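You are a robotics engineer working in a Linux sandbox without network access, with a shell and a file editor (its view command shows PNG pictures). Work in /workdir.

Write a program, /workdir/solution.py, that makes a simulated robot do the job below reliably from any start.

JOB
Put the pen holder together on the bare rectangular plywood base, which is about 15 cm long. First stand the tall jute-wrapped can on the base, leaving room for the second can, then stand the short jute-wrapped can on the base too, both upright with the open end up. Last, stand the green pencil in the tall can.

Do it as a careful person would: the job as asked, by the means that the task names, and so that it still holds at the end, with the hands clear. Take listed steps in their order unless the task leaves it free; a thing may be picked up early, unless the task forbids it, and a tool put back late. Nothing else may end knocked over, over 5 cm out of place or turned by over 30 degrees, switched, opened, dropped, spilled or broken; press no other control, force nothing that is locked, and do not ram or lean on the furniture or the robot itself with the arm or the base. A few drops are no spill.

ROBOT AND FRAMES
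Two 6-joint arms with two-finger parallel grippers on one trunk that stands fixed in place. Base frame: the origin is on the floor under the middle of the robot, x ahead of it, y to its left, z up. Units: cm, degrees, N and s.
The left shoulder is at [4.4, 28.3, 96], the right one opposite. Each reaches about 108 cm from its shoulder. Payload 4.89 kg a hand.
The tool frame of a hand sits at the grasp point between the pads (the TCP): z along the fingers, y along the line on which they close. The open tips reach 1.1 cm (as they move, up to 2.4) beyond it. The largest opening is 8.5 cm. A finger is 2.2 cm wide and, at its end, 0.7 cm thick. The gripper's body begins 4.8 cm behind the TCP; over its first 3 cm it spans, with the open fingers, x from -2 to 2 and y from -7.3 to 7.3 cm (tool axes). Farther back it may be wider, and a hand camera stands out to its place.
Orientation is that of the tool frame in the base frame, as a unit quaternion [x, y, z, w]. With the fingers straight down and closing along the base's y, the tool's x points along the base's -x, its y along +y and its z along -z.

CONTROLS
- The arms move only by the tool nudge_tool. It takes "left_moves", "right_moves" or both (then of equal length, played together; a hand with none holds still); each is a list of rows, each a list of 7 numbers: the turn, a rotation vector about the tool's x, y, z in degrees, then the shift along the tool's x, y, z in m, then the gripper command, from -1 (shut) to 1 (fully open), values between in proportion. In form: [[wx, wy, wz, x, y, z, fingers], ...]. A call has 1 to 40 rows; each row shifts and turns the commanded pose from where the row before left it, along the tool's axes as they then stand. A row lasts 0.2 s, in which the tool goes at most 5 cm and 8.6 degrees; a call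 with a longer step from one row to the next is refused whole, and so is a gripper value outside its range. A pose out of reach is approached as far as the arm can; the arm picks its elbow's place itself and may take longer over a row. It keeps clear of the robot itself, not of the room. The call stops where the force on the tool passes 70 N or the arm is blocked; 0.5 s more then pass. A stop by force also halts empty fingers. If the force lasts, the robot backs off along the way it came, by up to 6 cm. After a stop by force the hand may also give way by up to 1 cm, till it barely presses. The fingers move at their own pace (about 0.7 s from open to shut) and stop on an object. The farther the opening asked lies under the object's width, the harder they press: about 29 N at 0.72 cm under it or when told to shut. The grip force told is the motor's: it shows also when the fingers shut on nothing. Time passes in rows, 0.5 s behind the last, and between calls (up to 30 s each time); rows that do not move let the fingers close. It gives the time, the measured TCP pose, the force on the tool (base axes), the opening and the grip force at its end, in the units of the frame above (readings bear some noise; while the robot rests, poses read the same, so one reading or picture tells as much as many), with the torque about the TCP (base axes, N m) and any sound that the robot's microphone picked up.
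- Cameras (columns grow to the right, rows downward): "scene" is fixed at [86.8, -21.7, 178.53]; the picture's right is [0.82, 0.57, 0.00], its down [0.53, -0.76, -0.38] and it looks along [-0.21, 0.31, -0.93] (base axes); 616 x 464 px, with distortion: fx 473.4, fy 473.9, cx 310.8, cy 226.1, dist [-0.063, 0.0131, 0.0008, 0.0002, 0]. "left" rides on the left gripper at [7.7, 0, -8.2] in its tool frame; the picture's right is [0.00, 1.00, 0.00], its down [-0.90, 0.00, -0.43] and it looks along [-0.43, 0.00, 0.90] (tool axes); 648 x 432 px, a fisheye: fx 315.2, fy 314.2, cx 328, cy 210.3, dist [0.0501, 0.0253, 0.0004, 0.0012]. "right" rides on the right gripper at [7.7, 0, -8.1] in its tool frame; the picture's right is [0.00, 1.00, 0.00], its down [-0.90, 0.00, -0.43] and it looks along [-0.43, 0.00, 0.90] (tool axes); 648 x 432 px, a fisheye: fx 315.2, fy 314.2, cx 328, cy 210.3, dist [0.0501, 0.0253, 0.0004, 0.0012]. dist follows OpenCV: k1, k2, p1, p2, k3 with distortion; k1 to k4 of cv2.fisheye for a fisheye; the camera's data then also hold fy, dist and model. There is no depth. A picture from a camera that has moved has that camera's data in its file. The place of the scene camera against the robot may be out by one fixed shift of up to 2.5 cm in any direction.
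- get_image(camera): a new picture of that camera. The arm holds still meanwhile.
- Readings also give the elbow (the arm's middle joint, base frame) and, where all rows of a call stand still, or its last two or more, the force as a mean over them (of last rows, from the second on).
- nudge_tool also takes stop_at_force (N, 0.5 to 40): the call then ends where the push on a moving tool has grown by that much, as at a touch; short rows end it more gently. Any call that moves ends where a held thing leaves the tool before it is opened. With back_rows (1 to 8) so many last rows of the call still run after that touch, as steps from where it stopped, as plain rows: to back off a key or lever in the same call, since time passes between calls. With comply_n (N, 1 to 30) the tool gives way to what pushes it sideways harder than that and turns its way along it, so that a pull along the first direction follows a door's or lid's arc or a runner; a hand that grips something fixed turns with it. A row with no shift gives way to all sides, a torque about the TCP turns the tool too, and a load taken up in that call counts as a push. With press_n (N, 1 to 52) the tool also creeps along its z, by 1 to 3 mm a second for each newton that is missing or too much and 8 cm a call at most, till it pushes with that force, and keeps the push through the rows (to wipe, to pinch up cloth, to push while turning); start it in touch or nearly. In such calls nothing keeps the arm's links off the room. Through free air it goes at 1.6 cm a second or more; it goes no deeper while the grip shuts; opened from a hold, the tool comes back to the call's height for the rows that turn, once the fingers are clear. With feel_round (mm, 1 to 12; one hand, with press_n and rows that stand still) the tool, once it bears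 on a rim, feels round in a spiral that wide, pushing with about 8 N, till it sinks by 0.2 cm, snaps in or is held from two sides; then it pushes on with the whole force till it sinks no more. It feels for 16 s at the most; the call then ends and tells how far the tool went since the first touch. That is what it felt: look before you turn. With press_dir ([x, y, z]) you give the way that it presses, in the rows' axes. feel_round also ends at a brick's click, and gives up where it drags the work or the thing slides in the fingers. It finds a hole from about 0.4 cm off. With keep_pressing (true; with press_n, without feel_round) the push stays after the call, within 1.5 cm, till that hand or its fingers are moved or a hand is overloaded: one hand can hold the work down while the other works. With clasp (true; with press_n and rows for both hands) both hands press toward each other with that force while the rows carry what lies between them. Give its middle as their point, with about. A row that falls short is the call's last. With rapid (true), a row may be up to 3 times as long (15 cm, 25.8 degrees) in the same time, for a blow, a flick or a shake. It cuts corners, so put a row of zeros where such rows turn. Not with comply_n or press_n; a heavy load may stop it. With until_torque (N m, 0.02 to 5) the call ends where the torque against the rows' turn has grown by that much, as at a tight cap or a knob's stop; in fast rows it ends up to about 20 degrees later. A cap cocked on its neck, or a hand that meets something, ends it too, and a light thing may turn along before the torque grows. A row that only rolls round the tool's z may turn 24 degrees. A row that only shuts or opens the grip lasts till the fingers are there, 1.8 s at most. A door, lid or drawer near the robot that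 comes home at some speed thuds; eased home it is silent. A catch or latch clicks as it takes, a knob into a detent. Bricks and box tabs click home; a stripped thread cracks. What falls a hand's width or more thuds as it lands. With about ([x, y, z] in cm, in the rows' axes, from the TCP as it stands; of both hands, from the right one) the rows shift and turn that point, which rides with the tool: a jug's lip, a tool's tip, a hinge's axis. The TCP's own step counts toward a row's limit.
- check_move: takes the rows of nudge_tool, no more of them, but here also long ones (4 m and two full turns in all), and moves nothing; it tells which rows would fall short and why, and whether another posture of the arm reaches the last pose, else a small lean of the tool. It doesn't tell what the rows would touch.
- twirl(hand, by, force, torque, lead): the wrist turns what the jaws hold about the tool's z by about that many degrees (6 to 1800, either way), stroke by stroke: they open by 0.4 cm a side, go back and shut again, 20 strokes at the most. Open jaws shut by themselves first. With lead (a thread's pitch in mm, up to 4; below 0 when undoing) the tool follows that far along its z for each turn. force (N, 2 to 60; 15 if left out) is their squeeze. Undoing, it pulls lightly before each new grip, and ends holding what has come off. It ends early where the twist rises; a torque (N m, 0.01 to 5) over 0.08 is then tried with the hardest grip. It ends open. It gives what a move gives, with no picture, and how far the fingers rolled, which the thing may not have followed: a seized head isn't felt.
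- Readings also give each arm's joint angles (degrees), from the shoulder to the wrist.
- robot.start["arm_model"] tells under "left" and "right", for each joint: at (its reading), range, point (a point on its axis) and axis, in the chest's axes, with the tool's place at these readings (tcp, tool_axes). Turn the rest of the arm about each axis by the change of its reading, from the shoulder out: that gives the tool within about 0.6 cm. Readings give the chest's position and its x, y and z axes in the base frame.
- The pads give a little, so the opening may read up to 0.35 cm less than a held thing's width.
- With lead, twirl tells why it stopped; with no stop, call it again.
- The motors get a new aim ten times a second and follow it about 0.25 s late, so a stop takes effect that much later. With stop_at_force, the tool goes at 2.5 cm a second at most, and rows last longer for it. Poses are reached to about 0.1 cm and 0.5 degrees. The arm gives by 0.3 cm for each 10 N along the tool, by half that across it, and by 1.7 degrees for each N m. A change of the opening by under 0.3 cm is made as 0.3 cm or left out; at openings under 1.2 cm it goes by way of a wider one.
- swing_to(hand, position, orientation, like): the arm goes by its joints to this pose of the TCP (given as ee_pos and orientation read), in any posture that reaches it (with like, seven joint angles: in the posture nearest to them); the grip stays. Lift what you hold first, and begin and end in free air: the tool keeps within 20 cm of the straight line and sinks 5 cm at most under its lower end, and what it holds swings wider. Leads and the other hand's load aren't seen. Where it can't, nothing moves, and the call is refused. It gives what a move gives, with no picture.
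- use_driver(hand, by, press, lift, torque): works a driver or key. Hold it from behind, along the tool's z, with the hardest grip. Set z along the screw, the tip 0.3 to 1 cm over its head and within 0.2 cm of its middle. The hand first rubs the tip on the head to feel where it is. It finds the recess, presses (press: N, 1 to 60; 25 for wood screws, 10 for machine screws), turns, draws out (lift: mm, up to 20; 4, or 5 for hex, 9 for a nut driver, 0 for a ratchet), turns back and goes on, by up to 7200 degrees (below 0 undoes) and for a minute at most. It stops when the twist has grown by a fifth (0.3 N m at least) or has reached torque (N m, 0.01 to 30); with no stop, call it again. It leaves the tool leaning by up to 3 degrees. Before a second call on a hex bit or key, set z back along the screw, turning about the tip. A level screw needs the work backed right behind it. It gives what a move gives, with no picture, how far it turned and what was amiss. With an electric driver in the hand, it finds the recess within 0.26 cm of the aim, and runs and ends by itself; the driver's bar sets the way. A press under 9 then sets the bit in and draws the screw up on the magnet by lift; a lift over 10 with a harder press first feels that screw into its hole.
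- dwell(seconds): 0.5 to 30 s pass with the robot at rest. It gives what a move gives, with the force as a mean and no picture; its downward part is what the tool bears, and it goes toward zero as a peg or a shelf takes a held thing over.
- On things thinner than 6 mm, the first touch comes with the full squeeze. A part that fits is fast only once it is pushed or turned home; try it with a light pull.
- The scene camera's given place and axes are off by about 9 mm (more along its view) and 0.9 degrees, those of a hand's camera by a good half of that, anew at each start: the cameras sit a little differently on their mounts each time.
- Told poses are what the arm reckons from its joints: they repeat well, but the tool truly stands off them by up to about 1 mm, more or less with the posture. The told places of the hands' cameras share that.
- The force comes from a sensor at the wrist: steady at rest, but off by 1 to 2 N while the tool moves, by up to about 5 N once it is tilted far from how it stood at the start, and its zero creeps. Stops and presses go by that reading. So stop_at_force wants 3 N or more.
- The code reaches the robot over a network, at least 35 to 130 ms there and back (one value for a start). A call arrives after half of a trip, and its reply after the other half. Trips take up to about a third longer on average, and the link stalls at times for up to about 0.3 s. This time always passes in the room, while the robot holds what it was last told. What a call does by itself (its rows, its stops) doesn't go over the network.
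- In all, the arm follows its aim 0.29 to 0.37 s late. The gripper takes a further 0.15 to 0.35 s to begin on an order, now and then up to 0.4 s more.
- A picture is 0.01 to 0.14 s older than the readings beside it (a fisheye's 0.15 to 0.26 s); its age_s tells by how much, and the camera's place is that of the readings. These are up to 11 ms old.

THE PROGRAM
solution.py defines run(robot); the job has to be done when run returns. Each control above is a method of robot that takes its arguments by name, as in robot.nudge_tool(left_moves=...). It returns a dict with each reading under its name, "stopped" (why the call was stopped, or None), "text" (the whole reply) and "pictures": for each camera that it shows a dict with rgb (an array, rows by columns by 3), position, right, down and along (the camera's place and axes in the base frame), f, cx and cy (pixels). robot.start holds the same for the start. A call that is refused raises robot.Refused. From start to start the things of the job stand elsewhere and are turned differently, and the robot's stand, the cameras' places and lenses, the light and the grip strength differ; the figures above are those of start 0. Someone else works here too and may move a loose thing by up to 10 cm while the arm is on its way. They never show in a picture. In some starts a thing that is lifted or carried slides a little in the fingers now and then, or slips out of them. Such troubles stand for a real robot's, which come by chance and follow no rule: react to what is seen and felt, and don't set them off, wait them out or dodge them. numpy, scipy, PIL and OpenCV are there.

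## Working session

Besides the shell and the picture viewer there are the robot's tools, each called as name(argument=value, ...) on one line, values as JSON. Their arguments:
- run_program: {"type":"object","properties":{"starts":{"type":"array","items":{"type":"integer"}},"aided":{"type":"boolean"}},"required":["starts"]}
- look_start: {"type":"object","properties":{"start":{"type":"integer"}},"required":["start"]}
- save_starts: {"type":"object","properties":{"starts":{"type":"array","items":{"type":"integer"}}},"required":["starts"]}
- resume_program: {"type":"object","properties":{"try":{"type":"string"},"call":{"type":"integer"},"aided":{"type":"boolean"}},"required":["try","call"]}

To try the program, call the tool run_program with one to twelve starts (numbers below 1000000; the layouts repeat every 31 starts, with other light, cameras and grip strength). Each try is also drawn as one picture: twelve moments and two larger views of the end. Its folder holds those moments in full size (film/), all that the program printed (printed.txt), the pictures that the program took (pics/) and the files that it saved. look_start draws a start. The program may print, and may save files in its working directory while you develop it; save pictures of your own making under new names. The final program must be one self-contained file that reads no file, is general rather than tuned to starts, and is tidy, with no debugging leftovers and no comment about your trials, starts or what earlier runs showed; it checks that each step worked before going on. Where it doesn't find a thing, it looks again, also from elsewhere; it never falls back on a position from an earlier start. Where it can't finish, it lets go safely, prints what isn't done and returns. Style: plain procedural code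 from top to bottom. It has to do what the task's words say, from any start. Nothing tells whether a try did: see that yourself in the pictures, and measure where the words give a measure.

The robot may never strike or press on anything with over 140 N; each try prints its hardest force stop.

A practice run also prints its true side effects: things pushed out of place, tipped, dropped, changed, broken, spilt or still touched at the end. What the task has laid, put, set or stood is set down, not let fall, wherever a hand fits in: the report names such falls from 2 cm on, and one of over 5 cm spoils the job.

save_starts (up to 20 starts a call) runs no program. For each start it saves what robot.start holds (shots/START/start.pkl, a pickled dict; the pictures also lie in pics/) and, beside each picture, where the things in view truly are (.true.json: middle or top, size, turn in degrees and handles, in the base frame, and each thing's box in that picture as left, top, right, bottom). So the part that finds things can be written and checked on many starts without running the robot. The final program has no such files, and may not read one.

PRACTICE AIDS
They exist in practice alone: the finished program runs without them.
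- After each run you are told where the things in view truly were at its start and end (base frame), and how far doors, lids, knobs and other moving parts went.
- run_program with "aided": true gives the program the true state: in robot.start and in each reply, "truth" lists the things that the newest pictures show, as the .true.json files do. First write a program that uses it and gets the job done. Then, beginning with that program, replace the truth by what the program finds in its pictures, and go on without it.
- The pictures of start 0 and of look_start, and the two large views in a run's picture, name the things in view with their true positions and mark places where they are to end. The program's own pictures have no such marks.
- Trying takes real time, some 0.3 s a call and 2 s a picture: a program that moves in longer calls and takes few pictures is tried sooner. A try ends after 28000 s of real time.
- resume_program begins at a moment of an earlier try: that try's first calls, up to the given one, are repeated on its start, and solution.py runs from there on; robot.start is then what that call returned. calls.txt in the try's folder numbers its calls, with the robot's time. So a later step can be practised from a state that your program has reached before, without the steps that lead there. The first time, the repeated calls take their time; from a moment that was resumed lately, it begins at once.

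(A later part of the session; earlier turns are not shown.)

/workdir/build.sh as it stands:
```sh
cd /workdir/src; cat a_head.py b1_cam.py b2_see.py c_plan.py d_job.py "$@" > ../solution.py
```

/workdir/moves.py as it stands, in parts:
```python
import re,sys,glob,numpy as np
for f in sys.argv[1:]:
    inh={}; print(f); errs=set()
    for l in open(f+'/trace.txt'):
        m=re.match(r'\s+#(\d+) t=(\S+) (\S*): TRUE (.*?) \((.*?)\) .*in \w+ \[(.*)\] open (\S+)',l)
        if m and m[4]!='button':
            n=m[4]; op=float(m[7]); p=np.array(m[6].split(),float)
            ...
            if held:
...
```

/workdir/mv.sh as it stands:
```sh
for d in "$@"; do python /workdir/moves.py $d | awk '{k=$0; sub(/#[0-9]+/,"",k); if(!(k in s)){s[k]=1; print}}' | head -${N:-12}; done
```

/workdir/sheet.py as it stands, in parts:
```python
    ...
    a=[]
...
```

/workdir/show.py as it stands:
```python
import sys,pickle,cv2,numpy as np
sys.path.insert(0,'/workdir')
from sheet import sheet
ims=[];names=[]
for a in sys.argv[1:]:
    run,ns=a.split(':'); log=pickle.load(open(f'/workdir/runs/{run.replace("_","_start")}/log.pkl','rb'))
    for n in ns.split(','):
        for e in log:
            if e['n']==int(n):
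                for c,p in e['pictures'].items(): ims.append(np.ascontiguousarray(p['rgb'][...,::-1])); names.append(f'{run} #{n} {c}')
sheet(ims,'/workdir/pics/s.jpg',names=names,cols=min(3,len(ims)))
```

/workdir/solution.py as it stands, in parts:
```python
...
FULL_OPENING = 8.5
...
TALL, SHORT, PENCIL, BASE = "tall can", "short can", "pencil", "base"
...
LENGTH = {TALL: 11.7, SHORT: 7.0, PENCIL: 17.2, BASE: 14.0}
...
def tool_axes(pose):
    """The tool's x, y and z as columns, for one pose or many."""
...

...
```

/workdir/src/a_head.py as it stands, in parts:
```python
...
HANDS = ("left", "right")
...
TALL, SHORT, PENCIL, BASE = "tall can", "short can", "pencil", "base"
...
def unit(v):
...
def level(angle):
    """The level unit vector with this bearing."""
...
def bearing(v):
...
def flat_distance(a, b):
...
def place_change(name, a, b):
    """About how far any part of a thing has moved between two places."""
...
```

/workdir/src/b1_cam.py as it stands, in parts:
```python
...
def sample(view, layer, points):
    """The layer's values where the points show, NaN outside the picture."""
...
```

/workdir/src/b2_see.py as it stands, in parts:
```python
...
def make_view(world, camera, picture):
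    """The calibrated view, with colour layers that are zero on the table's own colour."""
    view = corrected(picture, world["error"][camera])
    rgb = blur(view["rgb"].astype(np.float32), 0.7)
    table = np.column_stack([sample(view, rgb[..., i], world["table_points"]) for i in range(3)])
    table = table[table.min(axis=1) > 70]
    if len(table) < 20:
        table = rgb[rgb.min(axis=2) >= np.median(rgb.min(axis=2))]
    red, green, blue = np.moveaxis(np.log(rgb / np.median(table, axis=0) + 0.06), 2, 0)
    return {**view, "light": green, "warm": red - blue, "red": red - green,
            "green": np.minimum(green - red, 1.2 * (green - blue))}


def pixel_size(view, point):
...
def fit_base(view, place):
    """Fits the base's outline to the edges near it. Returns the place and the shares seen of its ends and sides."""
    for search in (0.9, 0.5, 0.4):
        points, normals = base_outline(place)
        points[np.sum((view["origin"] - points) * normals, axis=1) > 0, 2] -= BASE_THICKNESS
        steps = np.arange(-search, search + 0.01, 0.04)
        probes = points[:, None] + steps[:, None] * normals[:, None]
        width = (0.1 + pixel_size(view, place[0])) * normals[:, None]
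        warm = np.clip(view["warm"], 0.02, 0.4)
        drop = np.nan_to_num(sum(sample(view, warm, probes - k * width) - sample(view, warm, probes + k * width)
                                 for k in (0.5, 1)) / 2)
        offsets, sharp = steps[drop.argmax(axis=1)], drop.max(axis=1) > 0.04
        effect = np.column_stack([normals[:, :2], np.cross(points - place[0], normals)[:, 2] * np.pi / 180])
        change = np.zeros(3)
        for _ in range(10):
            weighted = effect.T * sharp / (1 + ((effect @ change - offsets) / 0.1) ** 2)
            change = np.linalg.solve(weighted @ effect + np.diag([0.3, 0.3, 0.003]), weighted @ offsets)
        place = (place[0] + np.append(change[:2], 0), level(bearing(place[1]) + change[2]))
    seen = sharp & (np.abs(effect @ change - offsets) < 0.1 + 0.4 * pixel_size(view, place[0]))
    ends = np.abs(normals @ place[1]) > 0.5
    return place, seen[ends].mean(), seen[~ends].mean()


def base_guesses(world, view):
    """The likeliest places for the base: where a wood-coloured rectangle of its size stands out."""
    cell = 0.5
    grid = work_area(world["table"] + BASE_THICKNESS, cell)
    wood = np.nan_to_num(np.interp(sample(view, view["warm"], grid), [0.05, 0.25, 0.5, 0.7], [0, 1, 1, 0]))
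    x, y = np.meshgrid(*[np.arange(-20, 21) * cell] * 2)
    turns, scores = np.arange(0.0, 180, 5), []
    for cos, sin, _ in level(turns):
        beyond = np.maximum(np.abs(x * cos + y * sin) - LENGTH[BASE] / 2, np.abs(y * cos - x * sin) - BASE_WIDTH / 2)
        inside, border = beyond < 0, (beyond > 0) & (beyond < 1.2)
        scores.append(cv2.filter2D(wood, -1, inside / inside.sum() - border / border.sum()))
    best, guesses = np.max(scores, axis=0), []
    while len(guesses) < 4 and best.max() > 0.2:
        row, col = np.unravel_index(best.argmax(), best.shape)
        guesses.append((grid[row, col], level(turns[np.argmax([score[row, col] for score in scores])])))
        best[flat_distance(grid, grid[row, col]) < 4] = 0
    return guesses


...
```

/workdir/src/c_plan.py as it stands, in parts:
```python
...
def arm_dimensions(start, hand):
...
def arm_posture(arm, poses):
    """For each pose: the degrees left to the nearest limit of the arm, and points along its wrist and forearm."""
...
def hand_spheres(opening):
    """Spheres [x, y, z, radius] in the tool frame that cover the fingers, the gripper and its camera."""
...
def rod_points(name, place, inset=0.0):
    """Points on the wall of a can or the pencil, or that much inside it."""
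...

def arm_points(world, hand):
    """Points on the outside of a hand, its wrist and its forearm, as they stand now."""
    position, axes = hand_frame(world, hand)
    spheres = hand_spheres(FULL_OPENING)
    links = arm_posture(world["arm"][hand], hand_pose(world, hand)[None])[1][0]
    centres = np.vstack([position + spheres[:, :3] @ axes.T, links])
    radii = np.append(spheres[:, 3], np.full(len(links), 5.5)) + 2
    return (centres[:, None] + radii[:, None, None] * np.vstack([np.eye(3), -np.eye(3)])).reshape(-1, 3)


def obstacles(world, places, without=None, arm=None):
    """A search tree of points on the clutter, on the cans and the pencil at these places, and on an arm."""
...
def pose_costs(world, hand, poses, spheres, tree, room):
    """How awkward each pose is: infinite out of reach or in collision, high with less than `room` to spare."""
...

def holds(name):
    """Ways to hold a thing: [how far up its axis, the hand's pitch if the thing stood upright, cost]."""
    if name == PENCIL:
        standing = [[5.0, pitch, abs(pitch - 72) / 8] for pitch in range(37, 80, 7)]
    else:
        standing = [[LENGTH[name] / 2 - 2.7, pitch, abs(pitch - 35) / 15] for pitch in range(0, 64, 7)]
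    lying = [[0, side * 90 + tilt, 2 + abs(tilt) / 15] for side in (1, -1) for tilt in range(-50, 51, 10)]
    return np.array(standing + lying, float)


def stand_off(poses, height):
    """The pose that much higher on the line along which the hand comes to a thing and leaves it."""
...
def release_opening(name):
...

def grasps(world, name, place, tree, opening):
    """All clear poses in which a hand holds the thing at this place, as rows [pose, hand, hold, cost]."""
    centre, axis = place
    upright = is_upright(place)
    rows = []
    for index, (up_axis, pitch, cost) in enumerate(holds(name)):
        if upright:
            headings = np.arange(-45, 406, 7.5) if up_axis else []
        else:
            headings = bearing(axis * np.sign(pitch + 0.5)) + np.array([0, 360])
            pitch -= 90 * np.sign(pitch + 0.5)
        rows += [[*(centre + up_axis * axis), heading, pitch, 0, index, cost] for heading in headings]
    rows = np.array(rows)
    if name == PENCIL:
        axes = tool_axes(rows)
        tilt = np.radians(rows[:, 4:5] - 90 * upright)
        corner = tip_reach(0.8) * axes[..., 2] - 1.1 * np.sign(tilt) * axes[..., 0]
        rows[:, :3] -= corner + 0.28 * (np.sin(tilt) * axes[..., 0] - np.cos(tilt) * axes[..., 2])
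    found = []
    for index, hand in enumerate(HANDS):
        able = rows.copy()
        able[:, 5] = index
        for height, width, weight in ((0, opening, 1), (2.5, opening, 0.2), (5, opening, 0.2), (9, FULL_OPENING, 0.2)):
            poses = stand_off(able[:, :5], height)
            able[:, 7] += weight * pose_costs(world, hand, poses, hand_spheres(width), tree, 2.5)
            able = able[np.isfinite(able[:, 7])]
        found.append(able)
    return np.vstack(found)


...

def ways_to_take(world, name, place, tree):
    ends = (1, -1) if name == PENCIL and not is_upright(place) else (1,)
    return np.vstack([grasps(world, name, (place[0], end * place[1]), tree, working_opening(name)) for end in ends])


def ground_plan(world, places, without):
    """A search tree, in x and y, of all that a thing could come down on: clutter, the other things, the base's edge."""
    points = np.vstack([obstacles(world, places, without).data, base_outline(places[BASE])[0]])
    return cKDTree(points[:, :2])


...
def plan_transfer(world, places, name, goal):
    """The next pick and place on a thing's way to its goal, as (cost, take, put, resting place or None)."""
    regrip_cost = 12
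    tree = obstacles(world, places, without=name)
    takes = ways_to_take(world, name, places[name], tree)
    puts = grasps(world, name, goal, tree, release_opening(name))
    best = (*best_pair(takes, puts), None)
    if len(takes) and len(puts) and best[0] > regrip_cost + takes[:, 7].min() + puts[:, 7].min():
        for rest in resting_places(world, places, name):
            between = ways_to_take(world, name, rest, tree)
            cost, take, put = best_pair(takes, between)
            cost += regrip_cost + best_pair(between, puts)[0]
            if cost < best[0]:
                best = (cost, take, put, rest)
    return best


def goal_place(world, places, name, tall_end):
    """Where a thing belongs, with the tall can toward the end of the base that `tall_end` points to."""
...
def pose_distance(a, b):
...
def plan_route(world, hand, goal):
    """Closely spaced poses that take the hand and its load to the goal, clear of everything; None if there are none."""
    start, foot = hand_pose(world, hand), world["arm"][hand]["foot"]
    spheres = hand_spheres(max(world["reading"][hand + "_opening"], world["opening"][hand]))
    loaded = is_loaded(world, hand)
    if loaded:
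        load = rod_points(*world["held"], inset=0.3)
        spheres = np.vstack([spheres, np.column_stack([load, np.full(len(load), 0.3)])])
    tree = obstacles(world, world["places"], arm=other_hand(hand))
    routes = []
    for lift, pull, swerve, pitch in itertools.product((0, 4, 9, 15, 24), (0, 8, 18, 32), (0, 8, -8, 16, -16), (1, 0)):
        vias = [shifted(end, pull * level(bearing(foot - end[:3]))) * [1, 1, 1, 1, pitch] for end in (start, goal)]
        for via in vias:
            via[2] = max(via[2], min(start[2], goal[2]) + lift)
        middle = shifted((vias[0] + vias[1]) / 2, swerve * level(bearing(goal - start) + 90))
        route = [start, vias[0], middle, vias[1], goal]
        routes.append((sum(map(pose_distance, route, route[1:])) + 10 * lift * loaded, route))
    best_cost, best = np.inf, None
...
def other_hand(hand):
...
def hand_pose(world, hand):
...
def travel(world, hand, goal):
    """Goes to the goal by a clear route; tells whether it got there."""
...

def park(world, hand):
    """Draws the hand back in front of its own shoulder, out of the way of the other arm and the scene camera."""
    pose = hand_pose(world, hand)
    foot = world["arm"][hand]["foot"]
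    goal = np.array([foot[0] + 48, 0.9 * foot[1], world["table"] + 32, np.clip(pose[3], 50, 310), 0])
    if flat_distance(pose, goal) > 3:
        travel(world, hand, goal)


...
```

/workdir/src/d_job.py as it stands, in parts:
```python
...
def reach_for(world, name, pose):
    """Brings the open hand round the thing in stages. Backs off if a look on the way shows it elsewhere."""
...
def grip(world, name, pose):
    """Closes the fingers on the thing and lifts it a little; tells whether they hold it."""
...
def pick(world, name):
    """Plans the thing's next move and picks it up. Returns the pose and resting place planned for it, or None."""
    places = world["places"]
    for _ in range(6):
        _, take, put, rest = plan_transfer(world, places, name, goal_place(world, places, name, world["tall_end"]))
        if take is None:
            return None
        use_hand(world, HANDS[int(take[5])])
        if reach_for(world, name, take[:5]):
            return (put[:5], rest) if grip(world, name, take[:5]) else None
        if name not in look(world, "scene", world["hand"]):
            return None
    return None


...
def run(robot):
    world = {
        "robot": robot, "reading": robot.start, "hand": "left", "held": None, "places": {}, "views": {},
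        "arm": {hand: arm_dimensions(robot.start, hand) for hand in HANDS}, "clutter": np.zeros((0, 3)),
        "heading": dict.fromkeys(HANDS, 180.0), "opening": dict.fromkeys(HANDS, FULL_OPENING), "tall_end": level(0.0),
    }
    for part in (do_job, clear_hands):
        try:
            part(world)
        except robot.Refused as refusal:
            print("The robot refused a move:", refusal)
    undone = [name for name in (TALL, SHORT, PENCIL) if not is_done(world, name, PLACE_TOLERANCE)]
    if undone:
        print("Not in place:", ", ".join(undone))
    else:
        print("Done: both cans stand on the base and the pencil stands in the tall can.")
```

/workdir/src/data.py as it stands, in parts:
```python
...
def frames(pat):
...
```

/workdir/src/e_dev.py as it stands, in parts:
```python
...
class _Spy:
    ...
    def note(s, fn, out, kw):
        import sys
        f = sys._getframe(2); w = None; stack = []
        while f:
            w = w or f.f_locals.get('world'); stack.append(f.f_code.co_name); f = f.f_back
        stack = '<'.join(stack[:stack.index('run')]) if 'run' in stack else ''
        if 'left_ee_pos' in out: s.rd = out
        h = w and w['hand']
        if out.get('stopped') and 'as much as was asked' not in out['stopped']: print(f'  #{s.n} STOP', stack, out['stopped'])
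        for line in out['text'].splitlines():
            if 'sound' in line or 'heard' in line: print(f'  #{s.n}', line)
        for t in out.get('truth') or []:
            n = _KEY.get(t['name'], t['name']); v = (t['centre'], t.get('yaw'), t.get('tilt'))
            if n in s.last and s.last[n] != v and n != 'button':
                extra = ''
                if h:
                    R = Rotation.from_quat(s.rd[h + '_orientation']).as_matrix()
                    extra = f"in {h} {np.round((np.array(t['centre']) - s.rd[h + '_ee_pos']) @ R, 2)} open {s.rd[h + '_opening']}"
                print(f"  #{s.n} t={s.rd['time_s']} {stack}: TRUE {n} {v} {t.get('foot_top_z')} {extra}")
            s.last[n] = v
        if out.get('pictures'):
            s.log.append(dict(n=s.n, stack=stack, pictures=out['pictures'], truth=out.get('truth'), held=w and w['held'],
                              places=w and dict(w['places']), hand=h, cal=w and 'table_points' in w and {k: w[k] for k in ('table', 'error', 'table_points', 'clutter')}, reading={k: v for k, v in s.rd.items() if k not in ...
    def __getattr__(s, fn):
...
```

```bash
cd /workdir/src; cat > ed.py <<'E'
def sub(f,a,b):
    f='/workdir/src/'+f; s=open(f).read(); assert s.count(a)==1,(f,a,s.count(a)); open(f,'w').write(s.replace(a,b))
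def subfn(f,name,text):
    import re
    f='/workdir/src/'+f; s=open(f).read(); m=re.search(r'^def '+name+r'\(.*?(?=^\n\n\S|\Z)',s,re.S|re.M); open(f,'w').write(s[:m.start()]+text+s[m.end():])
E
python - <<'E'
from ed import *
f='b2_see.py'
sub(f,'''            "green": np.minimum(green - red, 1.2 * (green - blue))}''','''            "green": np.minimum(green - red, 1.2 * (green - blue)), "wood": 1.55 * green - 0.43 * red - blue}''')
sub(f,'''        warm = np.clip(view["warm"], 0.02, 0.4)
        drop = np.nan_to_num(sum(sample(view, warm, probes - k * width) - sample(view, warm, probes + k * width)
''','''        drop = np.nan_to_num(sum(sample(view, wood, probes - k * width) - sample(view, wood, probes + k * width)
''')
sub(f,'''    for search in (0.9, 0.5, 0.4):
''','''    wood = np.clip(view["wood"], 0.01, 0.16)
    for search in (0.9, 0.5, 0.4):
''')
sub(f,'np.interp(sample(view, view["warm"], grid), [0.05, 0.25, 0.5, 0.7], [0, 1, 1, 0])','np.interp(sample(view, view["wood"], grid), [0.04, 0.13, 0.3, 0.4], [0, 1, 1, 0])')
E
cat > t9.py <<'E'
for f in 'a_head b1_cam b2_see c_plan d_job data'.split(): exec(open(f'/workdir/src/{f}.py').read())
import collections
B=[];N=collections.Counter()
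for name,w,e,c,v,T in frames(sys.argv[1]):
    if e['n']==0 or BASE not in T or (name=='006_start17' and e['n']>70): continue
    world=dict(w,places={},held=None)
    v=make_view(world,c,e['pictures'][c]); t=T[BASE]; best=None
    for g in base_guesses(world,v):
        p,en,si=fit_base(v,g)
        if en>.3 and si>.45:
            d=place_change(BASE,(p[0]*[1,1,0],p[1]),(np.array(t['centre'])*[1,1,0],level(float(t['yaw']))))
            r=[c=='scene',d,en,si,pixel_size(v,p[0]),unit(v['origin']-p[0])[2],(p[0]-t['centre'])@level(bearing(v['origin']-p[0]))]
            if d>.6: print(name,e['n'],c,np.array(r))
            elif en>.6 and si>.55: best=r
    if best: B.append(best)
    if e['n']<22: N[c=='scene',bool(best)]+=1
B=np.array(B); print(N)
for s in (0,1):
    print(np.percentile(B[B[:,0]==s],[0,5,50,95,100],axis=0))
E
python t9.py '00[346]_*' | tail -40
cat > t11.py <<'E'
for f in 'a_head b1_cam b2_see c_plan d_job data'.split(): exec(open(f'/workdir/src/{f}.py').read())
def state(run,n):
    log=pickle.load(open(f'/workdir/runs/{run}/log.pkl','rb')); e=[e for e in log if e['n']<=n][-1]
    st=dict(log[0]['reading'],pictures=log[0]['pictures'])
    return dict(e['cal'],places=e['places'],held=e['held'],hand=e['hand'],reading=e['reading'],arm={h:arm_dimensions(st,h) for h in HANDS},heading=e.get('heading',dict.fromkeys(HANDS,180.)),opening=dict.fromkeys(HANDS,8.5),tall_end=e.get('tall_end'))
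if __name__=='__main__':
    w=state('006_start14',88); P=w['places']; print(P)
    tree=obstacles(w,P,without=SHORT); g=goal_place(w,P,SHORT,P[TALL][0]-P[BASE][0])
    takes=ways_to_take(w,SHORT,P[SHORT],tree); puts=grasps(w,SHORT,g,tree,release_opening(SHORT))
    print(len(takes),len(puts)); c=w['clutter']; c=c[flat_distance(c,P[SHORT][0])<14]; print(len(c),c.min(0,initial=999),c.max(0,initial=-999)); print(w['arm'])
    print(takes[np.argsort(takes[:,7])[:4]],puts[np.argsort(puts[:,7])[:4]])
E
python t11.py
```

```text
004_start11 30 right [  0.    73.91   0.37   0.56   0.15   0.45 -64.73]
Counter({(False, True): 120, (False, False): 36, (True, True): 25, (True, False): 1})
[[ 0.    0.02  0.63  0.56  0.06  0.58 -0.3 ]
 [ 0.    0.04  0.63  0.56  0.08  0.68 -0.2 ]
 [ 0.    0.11  0.93  0.91  0.12  0.83 -0.03]
 [ 0.    0.27  1.    1.    0.18  0.98  0.09]
 [ 0.    0.33  1.    1.    0.23  1.    0.14]]
[[ 1.    0.03  0.63  0.56  0.17  0.91 -0.18]
 [ 1.    0.04  0.63  0.57  0.19  0.91 -0.08]
 [ 1.    0.12  0.8   0.78  0.21  0.98 -0.03]
 [ 1.    0.3   1.    1.    0.25  1.    0.07]
 [ 1.    0.4   1.    1.    0.27  1.    0.11]]
{'pencil': (array([78.04,  2.52, 78.38]), array([-0.44,  0.9 ,  0.  ])), 'base': (array([98.3 , 14.36, 78.6 ]), array([-0.76,  0.65,  0.  ])), 'short can': (array([111.82,  -8.46,  81.5 ]), array([0., 0., 1.])), 'tall can': (array([100.87,  12.18,  84.56]), array([ 0., -0.,  1.]))}
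0 80
0 [999. 999. 999.] [-999. -999. -999.]
{'left': {'camera': (array([ 7.76, -0.05, -8.13]), array([-0.43,  0.  ,  0.9 ])), 'foot': array([ 6.01, 42.01, 95.99]), 'upper': np.float64(42.49710239436449), 'fore': np.float64(39.19832783212443), 'side': np.float64(-13.39532), 'link': np.float64(9.999189000000001), 'tool': np.float64(24.200362000000005)}, 'right': {'camera': (array([ 7.71,  0.02, -8.17]), array([-0.43,  0.  ,  0.9 ])), 'foot': array([  6.01, -41.99,  95.99]), 'upper': np.float64(42.49965648985268), 'fore': np.float64(39.201505603348835), 'side': np.float64(13.398094), 'link': np.float64(9.996157000000004), 'tool': np.float64(24.196476999999998)}}
[] [[ 95.85  16.48  82.9  307.5   35.     0.     5.     0.  ]
 [ 95.85  16.48  82.9  315.    35.     0.     5.     0.  ]
 [ 95.85  16.48  82.9  322.5   35.     0.     5.     0.  ]
 [ 95.85  16.48  82.9  330.    35.     0.     5.     0.  ]]
```

```bash
cd /workdir/src; python - <<'E'
from ed import *
f='c_plan.py'
subfn(f,'arm_points','''def arm_points(world, hand, pose):
    """Points round a hand in this pose, its wrist and its forearm."""
    spheres = hand_spheres(FULL_OPENING)
    links = arm_posture(world["arm"][hand], pose[None])[1][0]
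    centres = np.vstack([pose[:3] + spheres[:, :3] @ tool_axes(pose).T, links])
    radii = np.append(spheres[:, 3], np.full(len(links), 5.5)) + 2
    return (centres[:, None] + radii[:, None, None] * np.vstack([np.eye(3), -np.eye(3)])).reshape(-1, 3)


def parking_pose(world, hand):
    """In front of the hand's own shoulder, out of the way of the other arm and of the scene camera."""
    foot = world["arm"][hand]["foot"]
    return np.array([foot[0] + 48, 0.9 * foot[1], world["table"] + 32, np.clip(world["heading"][hand], 50, 310), 0])
''')
subfn(f,'obstacles','''def things_points(world, places, without=None):
    """Points on the clutter, and on the cans and the pencil at these places."""
    rods = [rod_points(name, place) for name, place in places.items() if name not in (BASE, without)]
    return np.vstack(rods + [world["clutter"]])


def obstacles(world, hand):
    """A search tree of points on all that is in this hand's way now."""
    other = other_hand(hand)
    return cKDTree(np.vstack([things_points(world, world["places"]), arm_points(world, other, hand_pose(world, other))]))
''')
subfn(f,'holds','''def holds(name):
    """Ways to hold a thing: [how far up its axis, how far short of it, the pitch if it stood upright, cost]."""
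    if name == PENCIL:
        standing = [[5.0, 0, pitch, abs(pitch - 72) / 8] for pitch in range(37, 80, 7)]
    else:
        up_axis = LENGTH[name] / 2 - 2.7
        standing = [[up_axis, 0, pitch, abs(pitch - 35) / 15] for pitch in range(0, 64, 7)]
        standing += [[up_axis + 0.8, short, pitch, 3 * short**2] for short in (1.2, 2.0, 2.6, 3.2) for pitch in (52, 59)]
    lying = [[0, 0, side * 90 + tilt, 2 + abs(tilt) / 15] for side in (1, -1) for tilt in range(-50, 51, 10)]
    return np.array(standing + lying, float)
''')
sub(f,'def grasps(world, name, place, tree, opening):','def grasps(world, name, place, things, opening):')
sub(f,'for index, (up_axis, pitch, cost) in enumerate(holds(name)):','for index, (up_axis, short, pitch, cost) in enumerate(holds(name)):')
sub(f,'''headings = bearing(axis * np.sign(pitch + 0.5)) + np.array([0, 360])
''','''headings = [] if short else bearing(axis * np.sign(pitch + 0.5)) + np.array([0, 360])
''')
sub(f,'''        rows += [[*(centre + up_axis * axis), heading, pitch, 0, index, cost] for heading in headings]
''','''        for heading in headings:
            rows.append([*(centre + up_axis * axis - short * level(heading)), heading, pitch, 0, index, cost])
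''')
sub(f,'''        able = rows.copy()
''','''        parked = arm_points(world, other_hand(hand), parking_pose(world, other_hand(hand)))
        tree, able = cKDTree(np.vstack([things, parked])), rows.copy()
''')
sub(f,'def ways_to_take(world, name, place, tree):','def ways_to_take(world, name, place, things):')
sub(f,'end * place[1]), tree, working','end * place[1]), things, working')
sub(f,'obstacles(world, places, without).data','things_points(world, places, without)')
sub(f,'''    tree = obstacles(world, places, without=name)
    takes = ways_to_take(world, name, places[name], tree)
    puts = grasps(world, name, goal, tree, release_opening(name))
''','''    things = things_points(world, places, without=name)
    takes = ways_to_take(world, name, places[name], things)
    for failed in world["failed_takes"]:
        takes[(takes[:, 5] == failed[5]) & (pose_distance(takes[:, :5], failed[:5]) < 3), 7] += 3
    puts = grasps(world, name, goal, things, release_opening(name))
''')
sub(f,'ways_to_take(world, name, rest, tree)','ways_to_take(world, name, rest, things)')
sub(f,'''    tree = obstacles(world, world["places"], arm=other_hand(hand))
    routes = []''','''    tree, routes = obstacles(world, hand), []''')
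sub(f,'''    tree = obstacles(world, world["places"], arm=other_hand(hand))
    costs = pose_costs(world, hand, poses, hand_spheres(FULL_OPENING), tree, 6.0)''','''    costs = pose_costs(world, hand, poses, hand_spheres(FULL_OPENING), obstacles(world, hand), 6.0)''')
subfn(f,'park','''def park(world, hand):
    if flat_distance(hand_pose(world, hand), parking_pose(world, hand)) > 3:
        travel(world, hand, parking_pose(world, hand))
''')
f='d_job.py'
sub(f,'''        if reach_for(world, name, take[:5]):
            return (put[:5], rest) if grip(world, name, take[:5]) else None
        if name not in look''','''        if reach_for(world, name, take[:5]) and grip(world, name, take[:5]):
            return put[:5], rest
        world["failed_takes"].append(take)
        if name not in look''')
sub(f,'''"opening": dict.fromkeys(HANDS, FULL_OPENING), "tall_end": level(0.0),
''','''"opening": dict.fromkeys(HANDS, FULL_OPENING),
        "tall_end": level(0.0), "failed_takes": [],
''')
sub('e_dev.py',"hand=h, cal=","hand=h, heading=w and dict(w['heading']), tall_end=w and w['tall_end'], cal=")
E
sh ../build.sh e_dev.py; python -m pyflakes ../solution.py 2>&1 | head
```

```text
python3.13: No module named pyflakes
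```

run_program(starts=[13,14,17,4,5,6,8,10,11,12], aided=true)

```text
start 13: the program ran to its end; ended at 360 s after 260 calls; force stops 0; side effects: none; picture: runs/007_start13/film.png
truly, at the start (base frame, cm): tall jute-wrapped can middle [77.9, 30.5, 83.8], turned -141.0 degrees; plywood base middle [90.0, -7.8, 78.3], turned 100.0 degrees; short jute-wrapped can middle [90.5, -33.7, 81.5], turned 7.0 degrees; pencil middle [77.8, 16.0, 78.4], turned -100.0 degrees
truly, at the end (base frame, cm): tall jute-wrapped can middle [89.4, -4.3, 84.4], turned -141.0 degrees; plywood base middle [90.0, -7.8, 78.3], turned 100.0 degrees; short jute-wrapped can middle [90.5, -10.9, 82.1], turned 7.0 degrees; pencil middle [88.6, -5.9, 88.1], turned -111.0 degrees
truly, parts that move: glue gun trigger turns from 0 (shut) to 24 (open) degrees: -0 at the start, -0 to -0 on the way, -0 at the end; loaded hot glue stick slides from 0 (shut) to 46 (open) mm: 0 at the start, 0 to 0 on the way, 0 at the end
cpu 19.3

start 14: the program ran to its end; ended at 518 s after 381 calls; force stops 0; side effects: none; picture: runs/007_start14/film.png
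truly, at the start (base frame, cm): tall jute-wrapped can middle [71.4, 18.3, 83.8], turned 110.0 degrees; plywood base middle [98.4, 14.3, 78.3], turned -40.0 degrees; short jute-wrapped can middle [103.1, -10.6, 81.5], turned 166.0 degrees; pencil middle [78.3, 2.1, 78.4], turned 116.0 degrees
truly, at the end (base frame, cm): tall jute-wrapped can middle [101.0, 12.3, 84.4], turned 110.0 degrees; plywood base middle [98.4, 14.3, 78.3], turned -40.0 degrees; short jute-wrapped can middle [96.0, 16.5, 82.1], turned 165.0 degrees; pencil middle [101.2, 10.5, 88.1], turned -96.0 degrees
truly, parts that move: glue gun trigger turns from 0 (shut) to 24 (open) degrees: -0 at the start, -0 to -0 on the way, -0 at the end; loaded hot glue stick slides from 0 (shut) to 46 (open) mm: 0 at the start, 0 to 0 on the way, 0 at the end
cpu 31.1

start 17: the program ran to its end; ended at 270 s after 188 calls; force stops 0; side effects: none; picture: runs/007_start17/film.png
truly, at the start (base frame, cm): tall jute-wrapped can middle [83.9, 18.2, 83.8], turned -171.0 degrees; plywood base middle [94.8, -6.0, 78.3], turned 8.0 degrees; short jute-wrapped can middle [66.8, -27.4, 81.5], turned 96.0 degrees; pencil middle [69.8, 1.1, 78.4], turned -91.0 degrees
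truly, at the end (base frame, cm): tall jute-wrapped can middle [98.1, -5.3, 84.4], turned -171.0 degrees; plywood base middle [94.8, -6.0, 78.3], turned 8.0 degrees; short jute-wrapped can middle [91.5, -6.4, 82.1], turned 101.0 degrees; pencil middle [98.3, -7.0, 88.1], turned -78.0 degrees
truly, parts that move: glue gun trigger turns from 0 (shut) to 24 (open) degrees: -0 at the start, -0 to -0 on the way, -0 at the end
cpu 13.5

start 4: the program ran to its end; ended at 212 s after 145 calls; force stops 0; side effects: none; picture: runs/007_start4/film.png
truly, at the start (base frame, cm): tall jute-wrapped can middle [76.1, 20.3, 83.8], turned 123.0 degrees; plywood base middle [82.5, 7.4, 78.3], turned -169.0 degrees; short jute-wrapped can middle [86.7, -24.0, 81.5], turned 176.0 degrees; pencil middle [97.5, -4.9, 78.4], turned -100.0 degrees
truly, at the end (base frame, cm): tall jute-wrapped can middle [85.8, 8.2, 84.4], turned 123.0 degrees; plywood base middle [82.5, 7.4, 78.3], turned -169.0 degrees; short jute-wrapped can middle [79.4, 6.8, 82.1], turned -162.0 degrees; pencil middle [84.0, 7.9, 88.1], turned 175.0 degrees
truly, parts that move: glue gun trigger turns from 0 (shut) to 24 (open) degrees: -0 at the start, -0 to -0 on the way, -0 at the end; loaded hot glue stick slides from 0 (shut) to 46 (open) mm: 0 at the start, 0 to 0 on the way, 0 at the end
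cpu 12.6

start 5: the program ran to its end; ended at 227 s after 161 calls; force stops 0; side effects: none; picture: runs/007_start5/film.png
truly, at the start (base frame, cm): tall jute-wrapped can middle [81.4, 26.2, 83.8], turned -90.0 degrees; plywood base middle [91.5, -4.0, 78.3], turned -18.0 degrees; short jute-wrapped can middle [101.9, -18.0, 81.5], turned 8.0 degrees; pencil middle [75.5, -8.9, 78.4], turned -128.0 degrees
truly, at the end (base frame, cm): tall jute-wrapped can middle [94.8, -5.0, 84.4], turned -90.0 degrees; plywood base middle [91.5, -4.0, 78.3], turned -18.0 degrees; short jute-wrapped can middle [88.6, -3.0, 82.1], turned 9.0 degrees; pencil middle [93.8, -3.7, 88.1], turned 124.0 degrees
truly, parts that move: glue gun trigger turns from 0 (shut) to 24 (open) degrees: -0 at the start, -0 to -0 on the way, -0 at the end; loaded hot glue stick slides from 0 (shut) to 46 (open) mm: 0 at the start, 0 to 0 on the way, 0 at the end
cpu 13.6

start 6: the program ran to its end; ended at 208 s after 147 calls; force stops 0; side effects: none; picture: runs/007_start6/film.png
truly, at the start (base frame, cm): tall jute-wrapped can middle [67.1, 20.7, 83.8], turned -169.0 degrees; plywood base middle [84.8, -1.8, 78.3], turned 128.0 degrees; short jute-wrapped can middle [91.1, -16.9, 81.5], turned 113.0 degrees; pencil middle [76.0, -16.1, 78.4], turned 174.0 degrees
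truly, at the end (base frame, cm): tall jute-wrapped can middle [82.7, 0.9, 84.4], turned -169.0 degrees; plywood base middle [84.8, -1.8, 78.3], turned 128.0 degrees; short jute-wrapped can middle [86.7, -4.4, 82.1], turned 120.0 degrees; pencil middle [81.3, -0.1, 88.1], turned -130.0 degrees
truly, parts that move: glue gun trigger turns from 0 (shut) to 24 (open) degrees: -0 at the start, -0 to -0 on the way, -0 at the end
cpu 11.9

start 8: the program ran to its end; ended at 246 s after 166 calls; force stops 0; side effects: none; picture: runs/007_start8/film.png
truly, at the start (base frame, cm): tall jute-wrapped can middle [71.7, 26.9, 83.8], turned -173.0 degrees; plywood base middle [85.8, -4.9, 78.3], turned -60.0 degrees; short jute-wrapped can middle [74.3, -20.7, 81.5], turned 47.0 degrees; pencil middle [89.5, 14.4, 78.4], turned -90.0 degrees
truly, at the end (base frame, cm): tall jute-wrapped can middle [84.2, -2.4, 84.4], turned -176.0 degrees; plywood base middle [85.8, -4.9, 78.3], turned -60.0 degrees; short jute-wrapped can middle [87.6, -8.0, 82.1], turned 51.0 degrees; pencil middle [84.6, -0.8, 88.1], turned -103.0 degrees
truly, parts that move: glue gun trigger turns from 0 (shut) to 24 (open) degrees: -0 at the start, -0 to -0 on the way, -0 at the end; loaded hot glue stick slides from 0 (shut) to 46 (open) mm: 0 at the start, 0 to 0 on the way, 0 at the end
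cpu 12.8

start 10: the program ran to its end; ended at 209 s after 143 calls; force stops 0; side effects: none; picture: runs/007_start10/film.png
truly, at the start (base frame, cm): tall jute-wrapped can middle [88.1, 6.6, 83.8], turned -35.0 degrees; plywood base middle [94.8, -9.4, 78.3], turned 136.0 degrees; short jute-wrapped can middle [68.6, -15.0, 81.5], turned 2.0 degrees; pencil middle [71.7, 7.5, 78.4], turned 175.0 degrees
truly, at the end (base frame, cm): tall jute-wrapped can middle [97.2, -11.7, 84.4], turned -35.0 degrees; plywood base middle [94.8, -9.4, 78.3], turned 136.0 degrees; short jute-wrapped can middle [92.6, -7.1, 82.1], turned 3.0 degrees; pencil middle [96.6, -13.3, 88.1], turned -108.0 degrees
truly, parts that move: loaded hot glue stick slides from 0 (shut) to 46 (open) mm: 0 at the start, 0 to 0 on the way, 0 at the end; glue gun trigger turns from 0 (shut) to 24 (open) degrees: -0 at the start, -0 to -0 on the way, -0 at the end
cpu 11.6

start 11: the program ran to its end; ended at 229 s after 142 calls; force stops 0; side effects: none; picture: runs/007_start11/film.png
truly, at the start (base frame, cm): tall jute-wrapped can middle [96.1, 13.3, 83.8], turned 95.0 degrees; plywood base middle [101.8, -11.0, 78.3], turned -6.0 degrees; short jute-wrapped can middle [83.1, -13.5, 81.5], turned -31.0 degrees; pencil middle [72.6, -2.7, 78.4], turned 83.0 degrees
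truly, at the end (base frame, cm): tall jute-wrapped can middle [105.1, -11.1, 84.4], turned 88.0 degrees; plywood base middle [101.8, -11.0, 78.3], turned -6.0 degrees; short jute-wrapped can middle [98.6, -10.5, 82.1], turned -31.0 degrees; pencil middle [105.9, -12.6, 88.1], turned 112.0 degrees
truly, parts that move: glue gun trigger turns from 0 (shut) to 24 (open) degrees: -0 at the start, -0 to -0 on the way, -0 at the end
cpu 11.3

start 12: the program ran to its end; ended at 240 s after 164 calls; force stops 0; side effects: none; picture: runs/007_start12/film.png
truly, at the start (base frame, cm): tall jute-wrapped can middle [71.5, 32.9, 83.8], turned -79.0 degrees; plywood base middle [92.7, 11.1, 78.3], turned -163.0 degrees; short jute-wrapped can middle [81.9, -27.4, 81.5], turned -24.0 degrees; pencil middle [74.4, 17.3, 78.4], turned 83.0 degrees
truly, at the end (base frame, cm): tall jute-wrapped can middle [96.0, 12.2, 84.4], turned -79.0 degrees; plywood base middle [92.7, 11.1, 78.3], turned -163.0 degrees; short jute-wrapped can middle [89.7, 10.1, 82.1], turned -2.0 degrees; pencil middle [94.9, 13.5, 88.1], turned -38.0 degrees
truly, parts that move: glue gun trigger turns from 0 (shut) to 24 (open) degrees: -0 at the start, -0 to -0 on the way, -0 at the end; loaded hot glue stick slides from 0 (shut) to 46 (open) mm: 0 at the start, 0 to 0 on the way, 0 at the end
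cpu 14.0
```

```bash
cd /workdir; sh mv.sh runs/007_*
```

```text
runs/007_start10
 #70 MOVED move<travel<g<reach_for< short can [77.4, -15.6, 81.5], 3.0, 0 8.52
 #73 reach_for (short can [ 68.61 -15.22  82.24 315.    35.  ]) -> False
runs/007_start11
 #111 reach_for (pencil [ 73.3    2.35  80.7   82.62 -18.  ]) -> False
runs/007_start12
 #28 search (tall can) -> True
 #93 MOVED take_picture<look<g<is_s spare hot glue stick [95.3, -70.0, 78.7], -90.0, 0 8.53
 #94 MOVED set_fingers<grip<g<pick< spare hot glue stick [93.9, -70.0, 78.7], -90.0, 0 5.62
 #94 MOVED set_fingers<grip<g<pick< spare hot glue stick [95.3, -70.0, 78.7], -90.0, 0 5.62
 #95 MOVED move<grip<g<pick<do_step spare hot glue stick [93.9, -70.0, 78.7], -90.0, 0 5.62
 #95 MOVED move<grip<g<pick<do_step spare hot glue stick [95.3, -70.0, 78.7], -90.0, 0 5.62
 #96 MOVED settle<look<g<check_held spare hot glue stick [93.9, -70.0, 78.7], -90.0, 0 5.62
 #96 MOVED settle<look<g<check_held spare hot glue stick [95.3, -70.0, 78.7], -90.0, 0 5.62
 #97 MOVED take_picture<look<g<chec spare hot glue stick [93.9, -70.0, 78.7], -90.0, 0 5.62
 #135 search (pencil) -> True
 #139 look (left) ->   ERR short can [-0.41 -0.25  0.  ]
runs/007_start13
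 #183 MOVED move<travel<g<park<use_h pencil [88.6, -5.9, 88.1], -111.0, 87 8.49
 #212 search (pencil) -> False
 The pencil cannot be found.
 #259 do_step (pencil 0) -> False
 Not in place: pencil
runs/007_start14
 #181 reach_for (pencil [ 75.84   6.83  80.72 116.06 -25.  ]) -> False
 #192 reach_for (pencil [ 75.56   7.59  80.63 116.1  -39.  ]) -> False
 #261 search (pencil) -> True
 #311 MOVED move<travel<g<look_from< pencil [101.2, 10.5, 88.1], -96.0, 98 8.53
 #335 search (pencil) -> False
 The pencil cannot be found.
 #380 do_step (pencil 0) -> False
 Not in place: pencil
runs/007_start17
 #84 SLIDE move<carry_can<do_step<g short can [71.8, -22.8, 81.5], 101.0, 0 [-1.5  0.   1.4] 5.56
 #105 SLIDE set_fingers<grip<g<pick< short can [71.8, -22.7, 81.5], 101.0, 0 [ 1.6 -0.1 -1.3] 5.6
 #112 SLIDE move<carry_can<do_step<g short can [82.4, -12.8, 81.5], 102.0, 0 [-2.5  0.   0.8] 5.56
 #131 SLIDE set_fingers<grip<g<pick< short can [82.3, -12.8, 81.5], 102.0, 0 [ 2.4  0.  -0.8] 5.6
runs/007_start4
 #28 search (tall can) -> True
runs/007_start5
 #28 search (tall can) -> True
 #128 search (pencil) -> True
runs/007_start6
 #112 MOVED move<reach_for<g<pick<do pencil [71.7, -22.7, 78.4], 174.0, 90 3.04
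 #116 reach_for (pencil [ 70.56 -15.5   80.75 174.   -25.  ]) -> False
runs/007_start8
 #28 search (tall can) -> True
 #45 look (left) ->   ERR base [ 0.19 -0.24  0.11] 
 #74 search (short can) -> True
 #128 STOP move<travel<g<carry_pencil<do_step<g<do_job stopped in row 6 (left hand): the held thing left the tool; the commanded po
 #128 MOVED move<travel<g<carry_penc pencil [85.8, 13.9, 78.4], -97.0, 36 0.0
 #128 travel (left [ 81.74  -2.95 106.85  15.    64.84]) -> False
 #134 look (scene left) ->    ERR tall can [ 0.06 -0.39 -0.14]
```

```bash
cd /workdir; awk '/^#1[6-9][0-9] |^  #1[6-9][0-9] /' runs/007_start13/trace.txt | grep -v find_standing| cut -c1-190 | tail -18; echo; awk '/^ *#(19[0-9]|2[0-9][0-9]|3[01][0-9]) /' runs/007_start14/trace.txt | grep -v "look (\|find_standing" | cut -c1-190 | head -40; python show.py 007_13:180,181,182,187,191,195 007_14:308,309,310
```

```text
  #160 t=223.2 move<set_down<carry_pencil<do_step<g<do_job: TRUE pencil ([89.3, -4.4, 89.1], 37.0, 90) [80.5, 97.7] in left [-3.62  0.2   4.32] open 0.69
  #161 t=226.0 move<lower_to_touch<g<set_down<carry_pencil<do_step<g<do_job: TRUE pencil ([89.3, -4.4, 88.2], 38.0, 90) [79.6, 96.8] in left [-3.69  0.21  4.33] open 0.69
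#161 lower_to_touch (left [ 88.05  -2.4   91.64 307.48  65.26] 0.80) -> True 
  #162 t=227.7 set_fingers<let_go<g<set_down<carry_pencil<do_step<g<do_job: TRUE pencil ([88.9, -6.0, 88.1], -100.0, 85) [79.5, 96.7] in left [-3.36  1.5   5.31] open 2.4
#164 let_go (pencil) -> None 
#168 look (scene left right) -> {'pencil', 'base', 'tall can', 'short can'}  ERR pencil [26.79 12.63 -9.68]
#168 search_cans_for_pencil () -> True 
#168 plan_transfer  -> (inf None None None) 
#173 look (scene left) -> {'short can', 'base', 'tall can'} 
#177 look (scene left) -> {'short can', 'tall can'} 
#182 look (scene right) -> {'short can', 'tall can'} 
  #183 t=260.5 move<travel<g<park<use_hand<look_from<search<g<do_step<g<do_job: TRUE pencil ([88.6, -5.9, 88.1], -111.0, 87) [79.6, 96.7] in right [46.52  5.85 22.24] open 8.49
#187 look (scene left) -> {'short can', 'base', 'tall can'} 
#191 look (scene left) -> {'short can', 'tall can'} 
#195 look (scene left) -> {'short can', 'tall can'} 
#199 look (scene left) -> {'base', 'tall can', 'short can'} 

#192 reach_for (pencil [ 75.56   7.59  80.63 116.1  -39.  ]) -> False 
#195 plan_transfer  -> (8.29 [ 76.17   6.52  80.72 116.1  -25.     1.     4.     0.89] [99.32 10.54 93.2  45.   65.    1.    4.    6.78] None) 
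#205 reach_for (pencil [ 76.17   6.52  80.72 116.1  -25.  ]) -> True 
#206 lower_to_touch (right [ 76.17   6.52  80.72 116.1  -25.  ] 0.80) -> True 
  #208 t=282.1 set_fingers<grip<g<pick<do_step<g<do_job: TRUE pencil ([78.4, 2.2, 78.4], 117.0, 8) [78.0, 78.8] in right [-3.43  0.08  4.29] open 0.68
  #209 t=283.6 move<grip<g<pick<do_step<g<do_job: TRUE pencil ([78.4, 2.2, 80.3], 117.0, 9) [79.8, 80.7] in right [-3.43  0.12  4.3 ] open 0.68
#209 grip (pencil [ 76.17   6.52  80.72 116.1  -25.  ]) -> True ([-3.56 -0.    4.38] [ 0.91 -0.   -0.43])
  #210 t=288.2 move<travel<g<carry_pencil<do_step<g<do_job: TRUE pencil ([101.1, 12.3, 101.9], 80.0, 89) [93.3, 110.5] in right [-3.43  0.08  4.36] open 0.68
  #211 t=291.1 move<travel<g<watch_pencil<g<carry_pencil<do_step<g<do_job: TRUE pencil ([101.1, 12.2, 101.9], 80.0, 89) [93.3, 110.5] in right [-3.44  0.11  4.32] open 0.68
  #212 t=292.3 settle<look<g<watch_pencil<g<carry_pencil<do_step<g<do_job: TRUE pencil ([101.1, 12.2, 101.9], 79.0, 89) [93.3, 110.5] in right [-3.45  0.11  4.32] open 0.68
#213 watch_pencil () -> True ([-3.11 -0.    4.16] [ 0.91 -0.   -0.41])
  #214 t=299.9 move<set_down<carry_pencil<do_step<g<do_job: TRUE pencil ([101.2, 12.1, 88.7], 113.0, 89) [80.1, 97.3] in right [-3.5   0.1   4.33] open 0.68
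  #215 t=302.5 move<lower_to_touch<g<set_down<carry_pencil<do_step<g<do_job: TRUE pencil ([101.2, 12.1, 88.2], 120.0, 89) [79.6, 96.8] in right [-3.47  0.12  4.31] open 0.68
#215 lower_to_touch (right [99.36 10.56 91.2  45.11 64.26] 0.80) -> True 
  #216 t=304.2 set_fingers<let_go<g<set_down<carry_pencil<do_step<g<do_job: TRUE pencil ([101.5, 11.7, 88.2], -40.0, 90) [79.6, 96.8] in right [-3.46  0.67  4.29] open 2.4
  #217 t=306.9 move<let_go<g<set_down<carry_pencil<do_step<g<do_job: TRUE pencil ([100.4, 10.6, 88.1], -128.0, 100) [79.6, 96.6] in right [-9.91  0.68 12.03] open 2.4
#218 let_go (pencil) -> None 
#222 search_cans_for_pencil () -> True 
#222 plan_transfer  -> (inf None None None) 
#261 search (pencil) -> True 
#264 plan_transfer  -> (inf None None None) 
#289 search (pencil) -> True 
#292 plan_transfer  -> (inf None None None) 
  #311 t=432.6 move<travel<g<look_from<search<g<do_step<g<do_job: TRUE pencil ([101.2, 10.5, 88.1], -96.0, 98) [79.5, 96.7] in left [-5.23  2.52 -2.08] open 8.53
```

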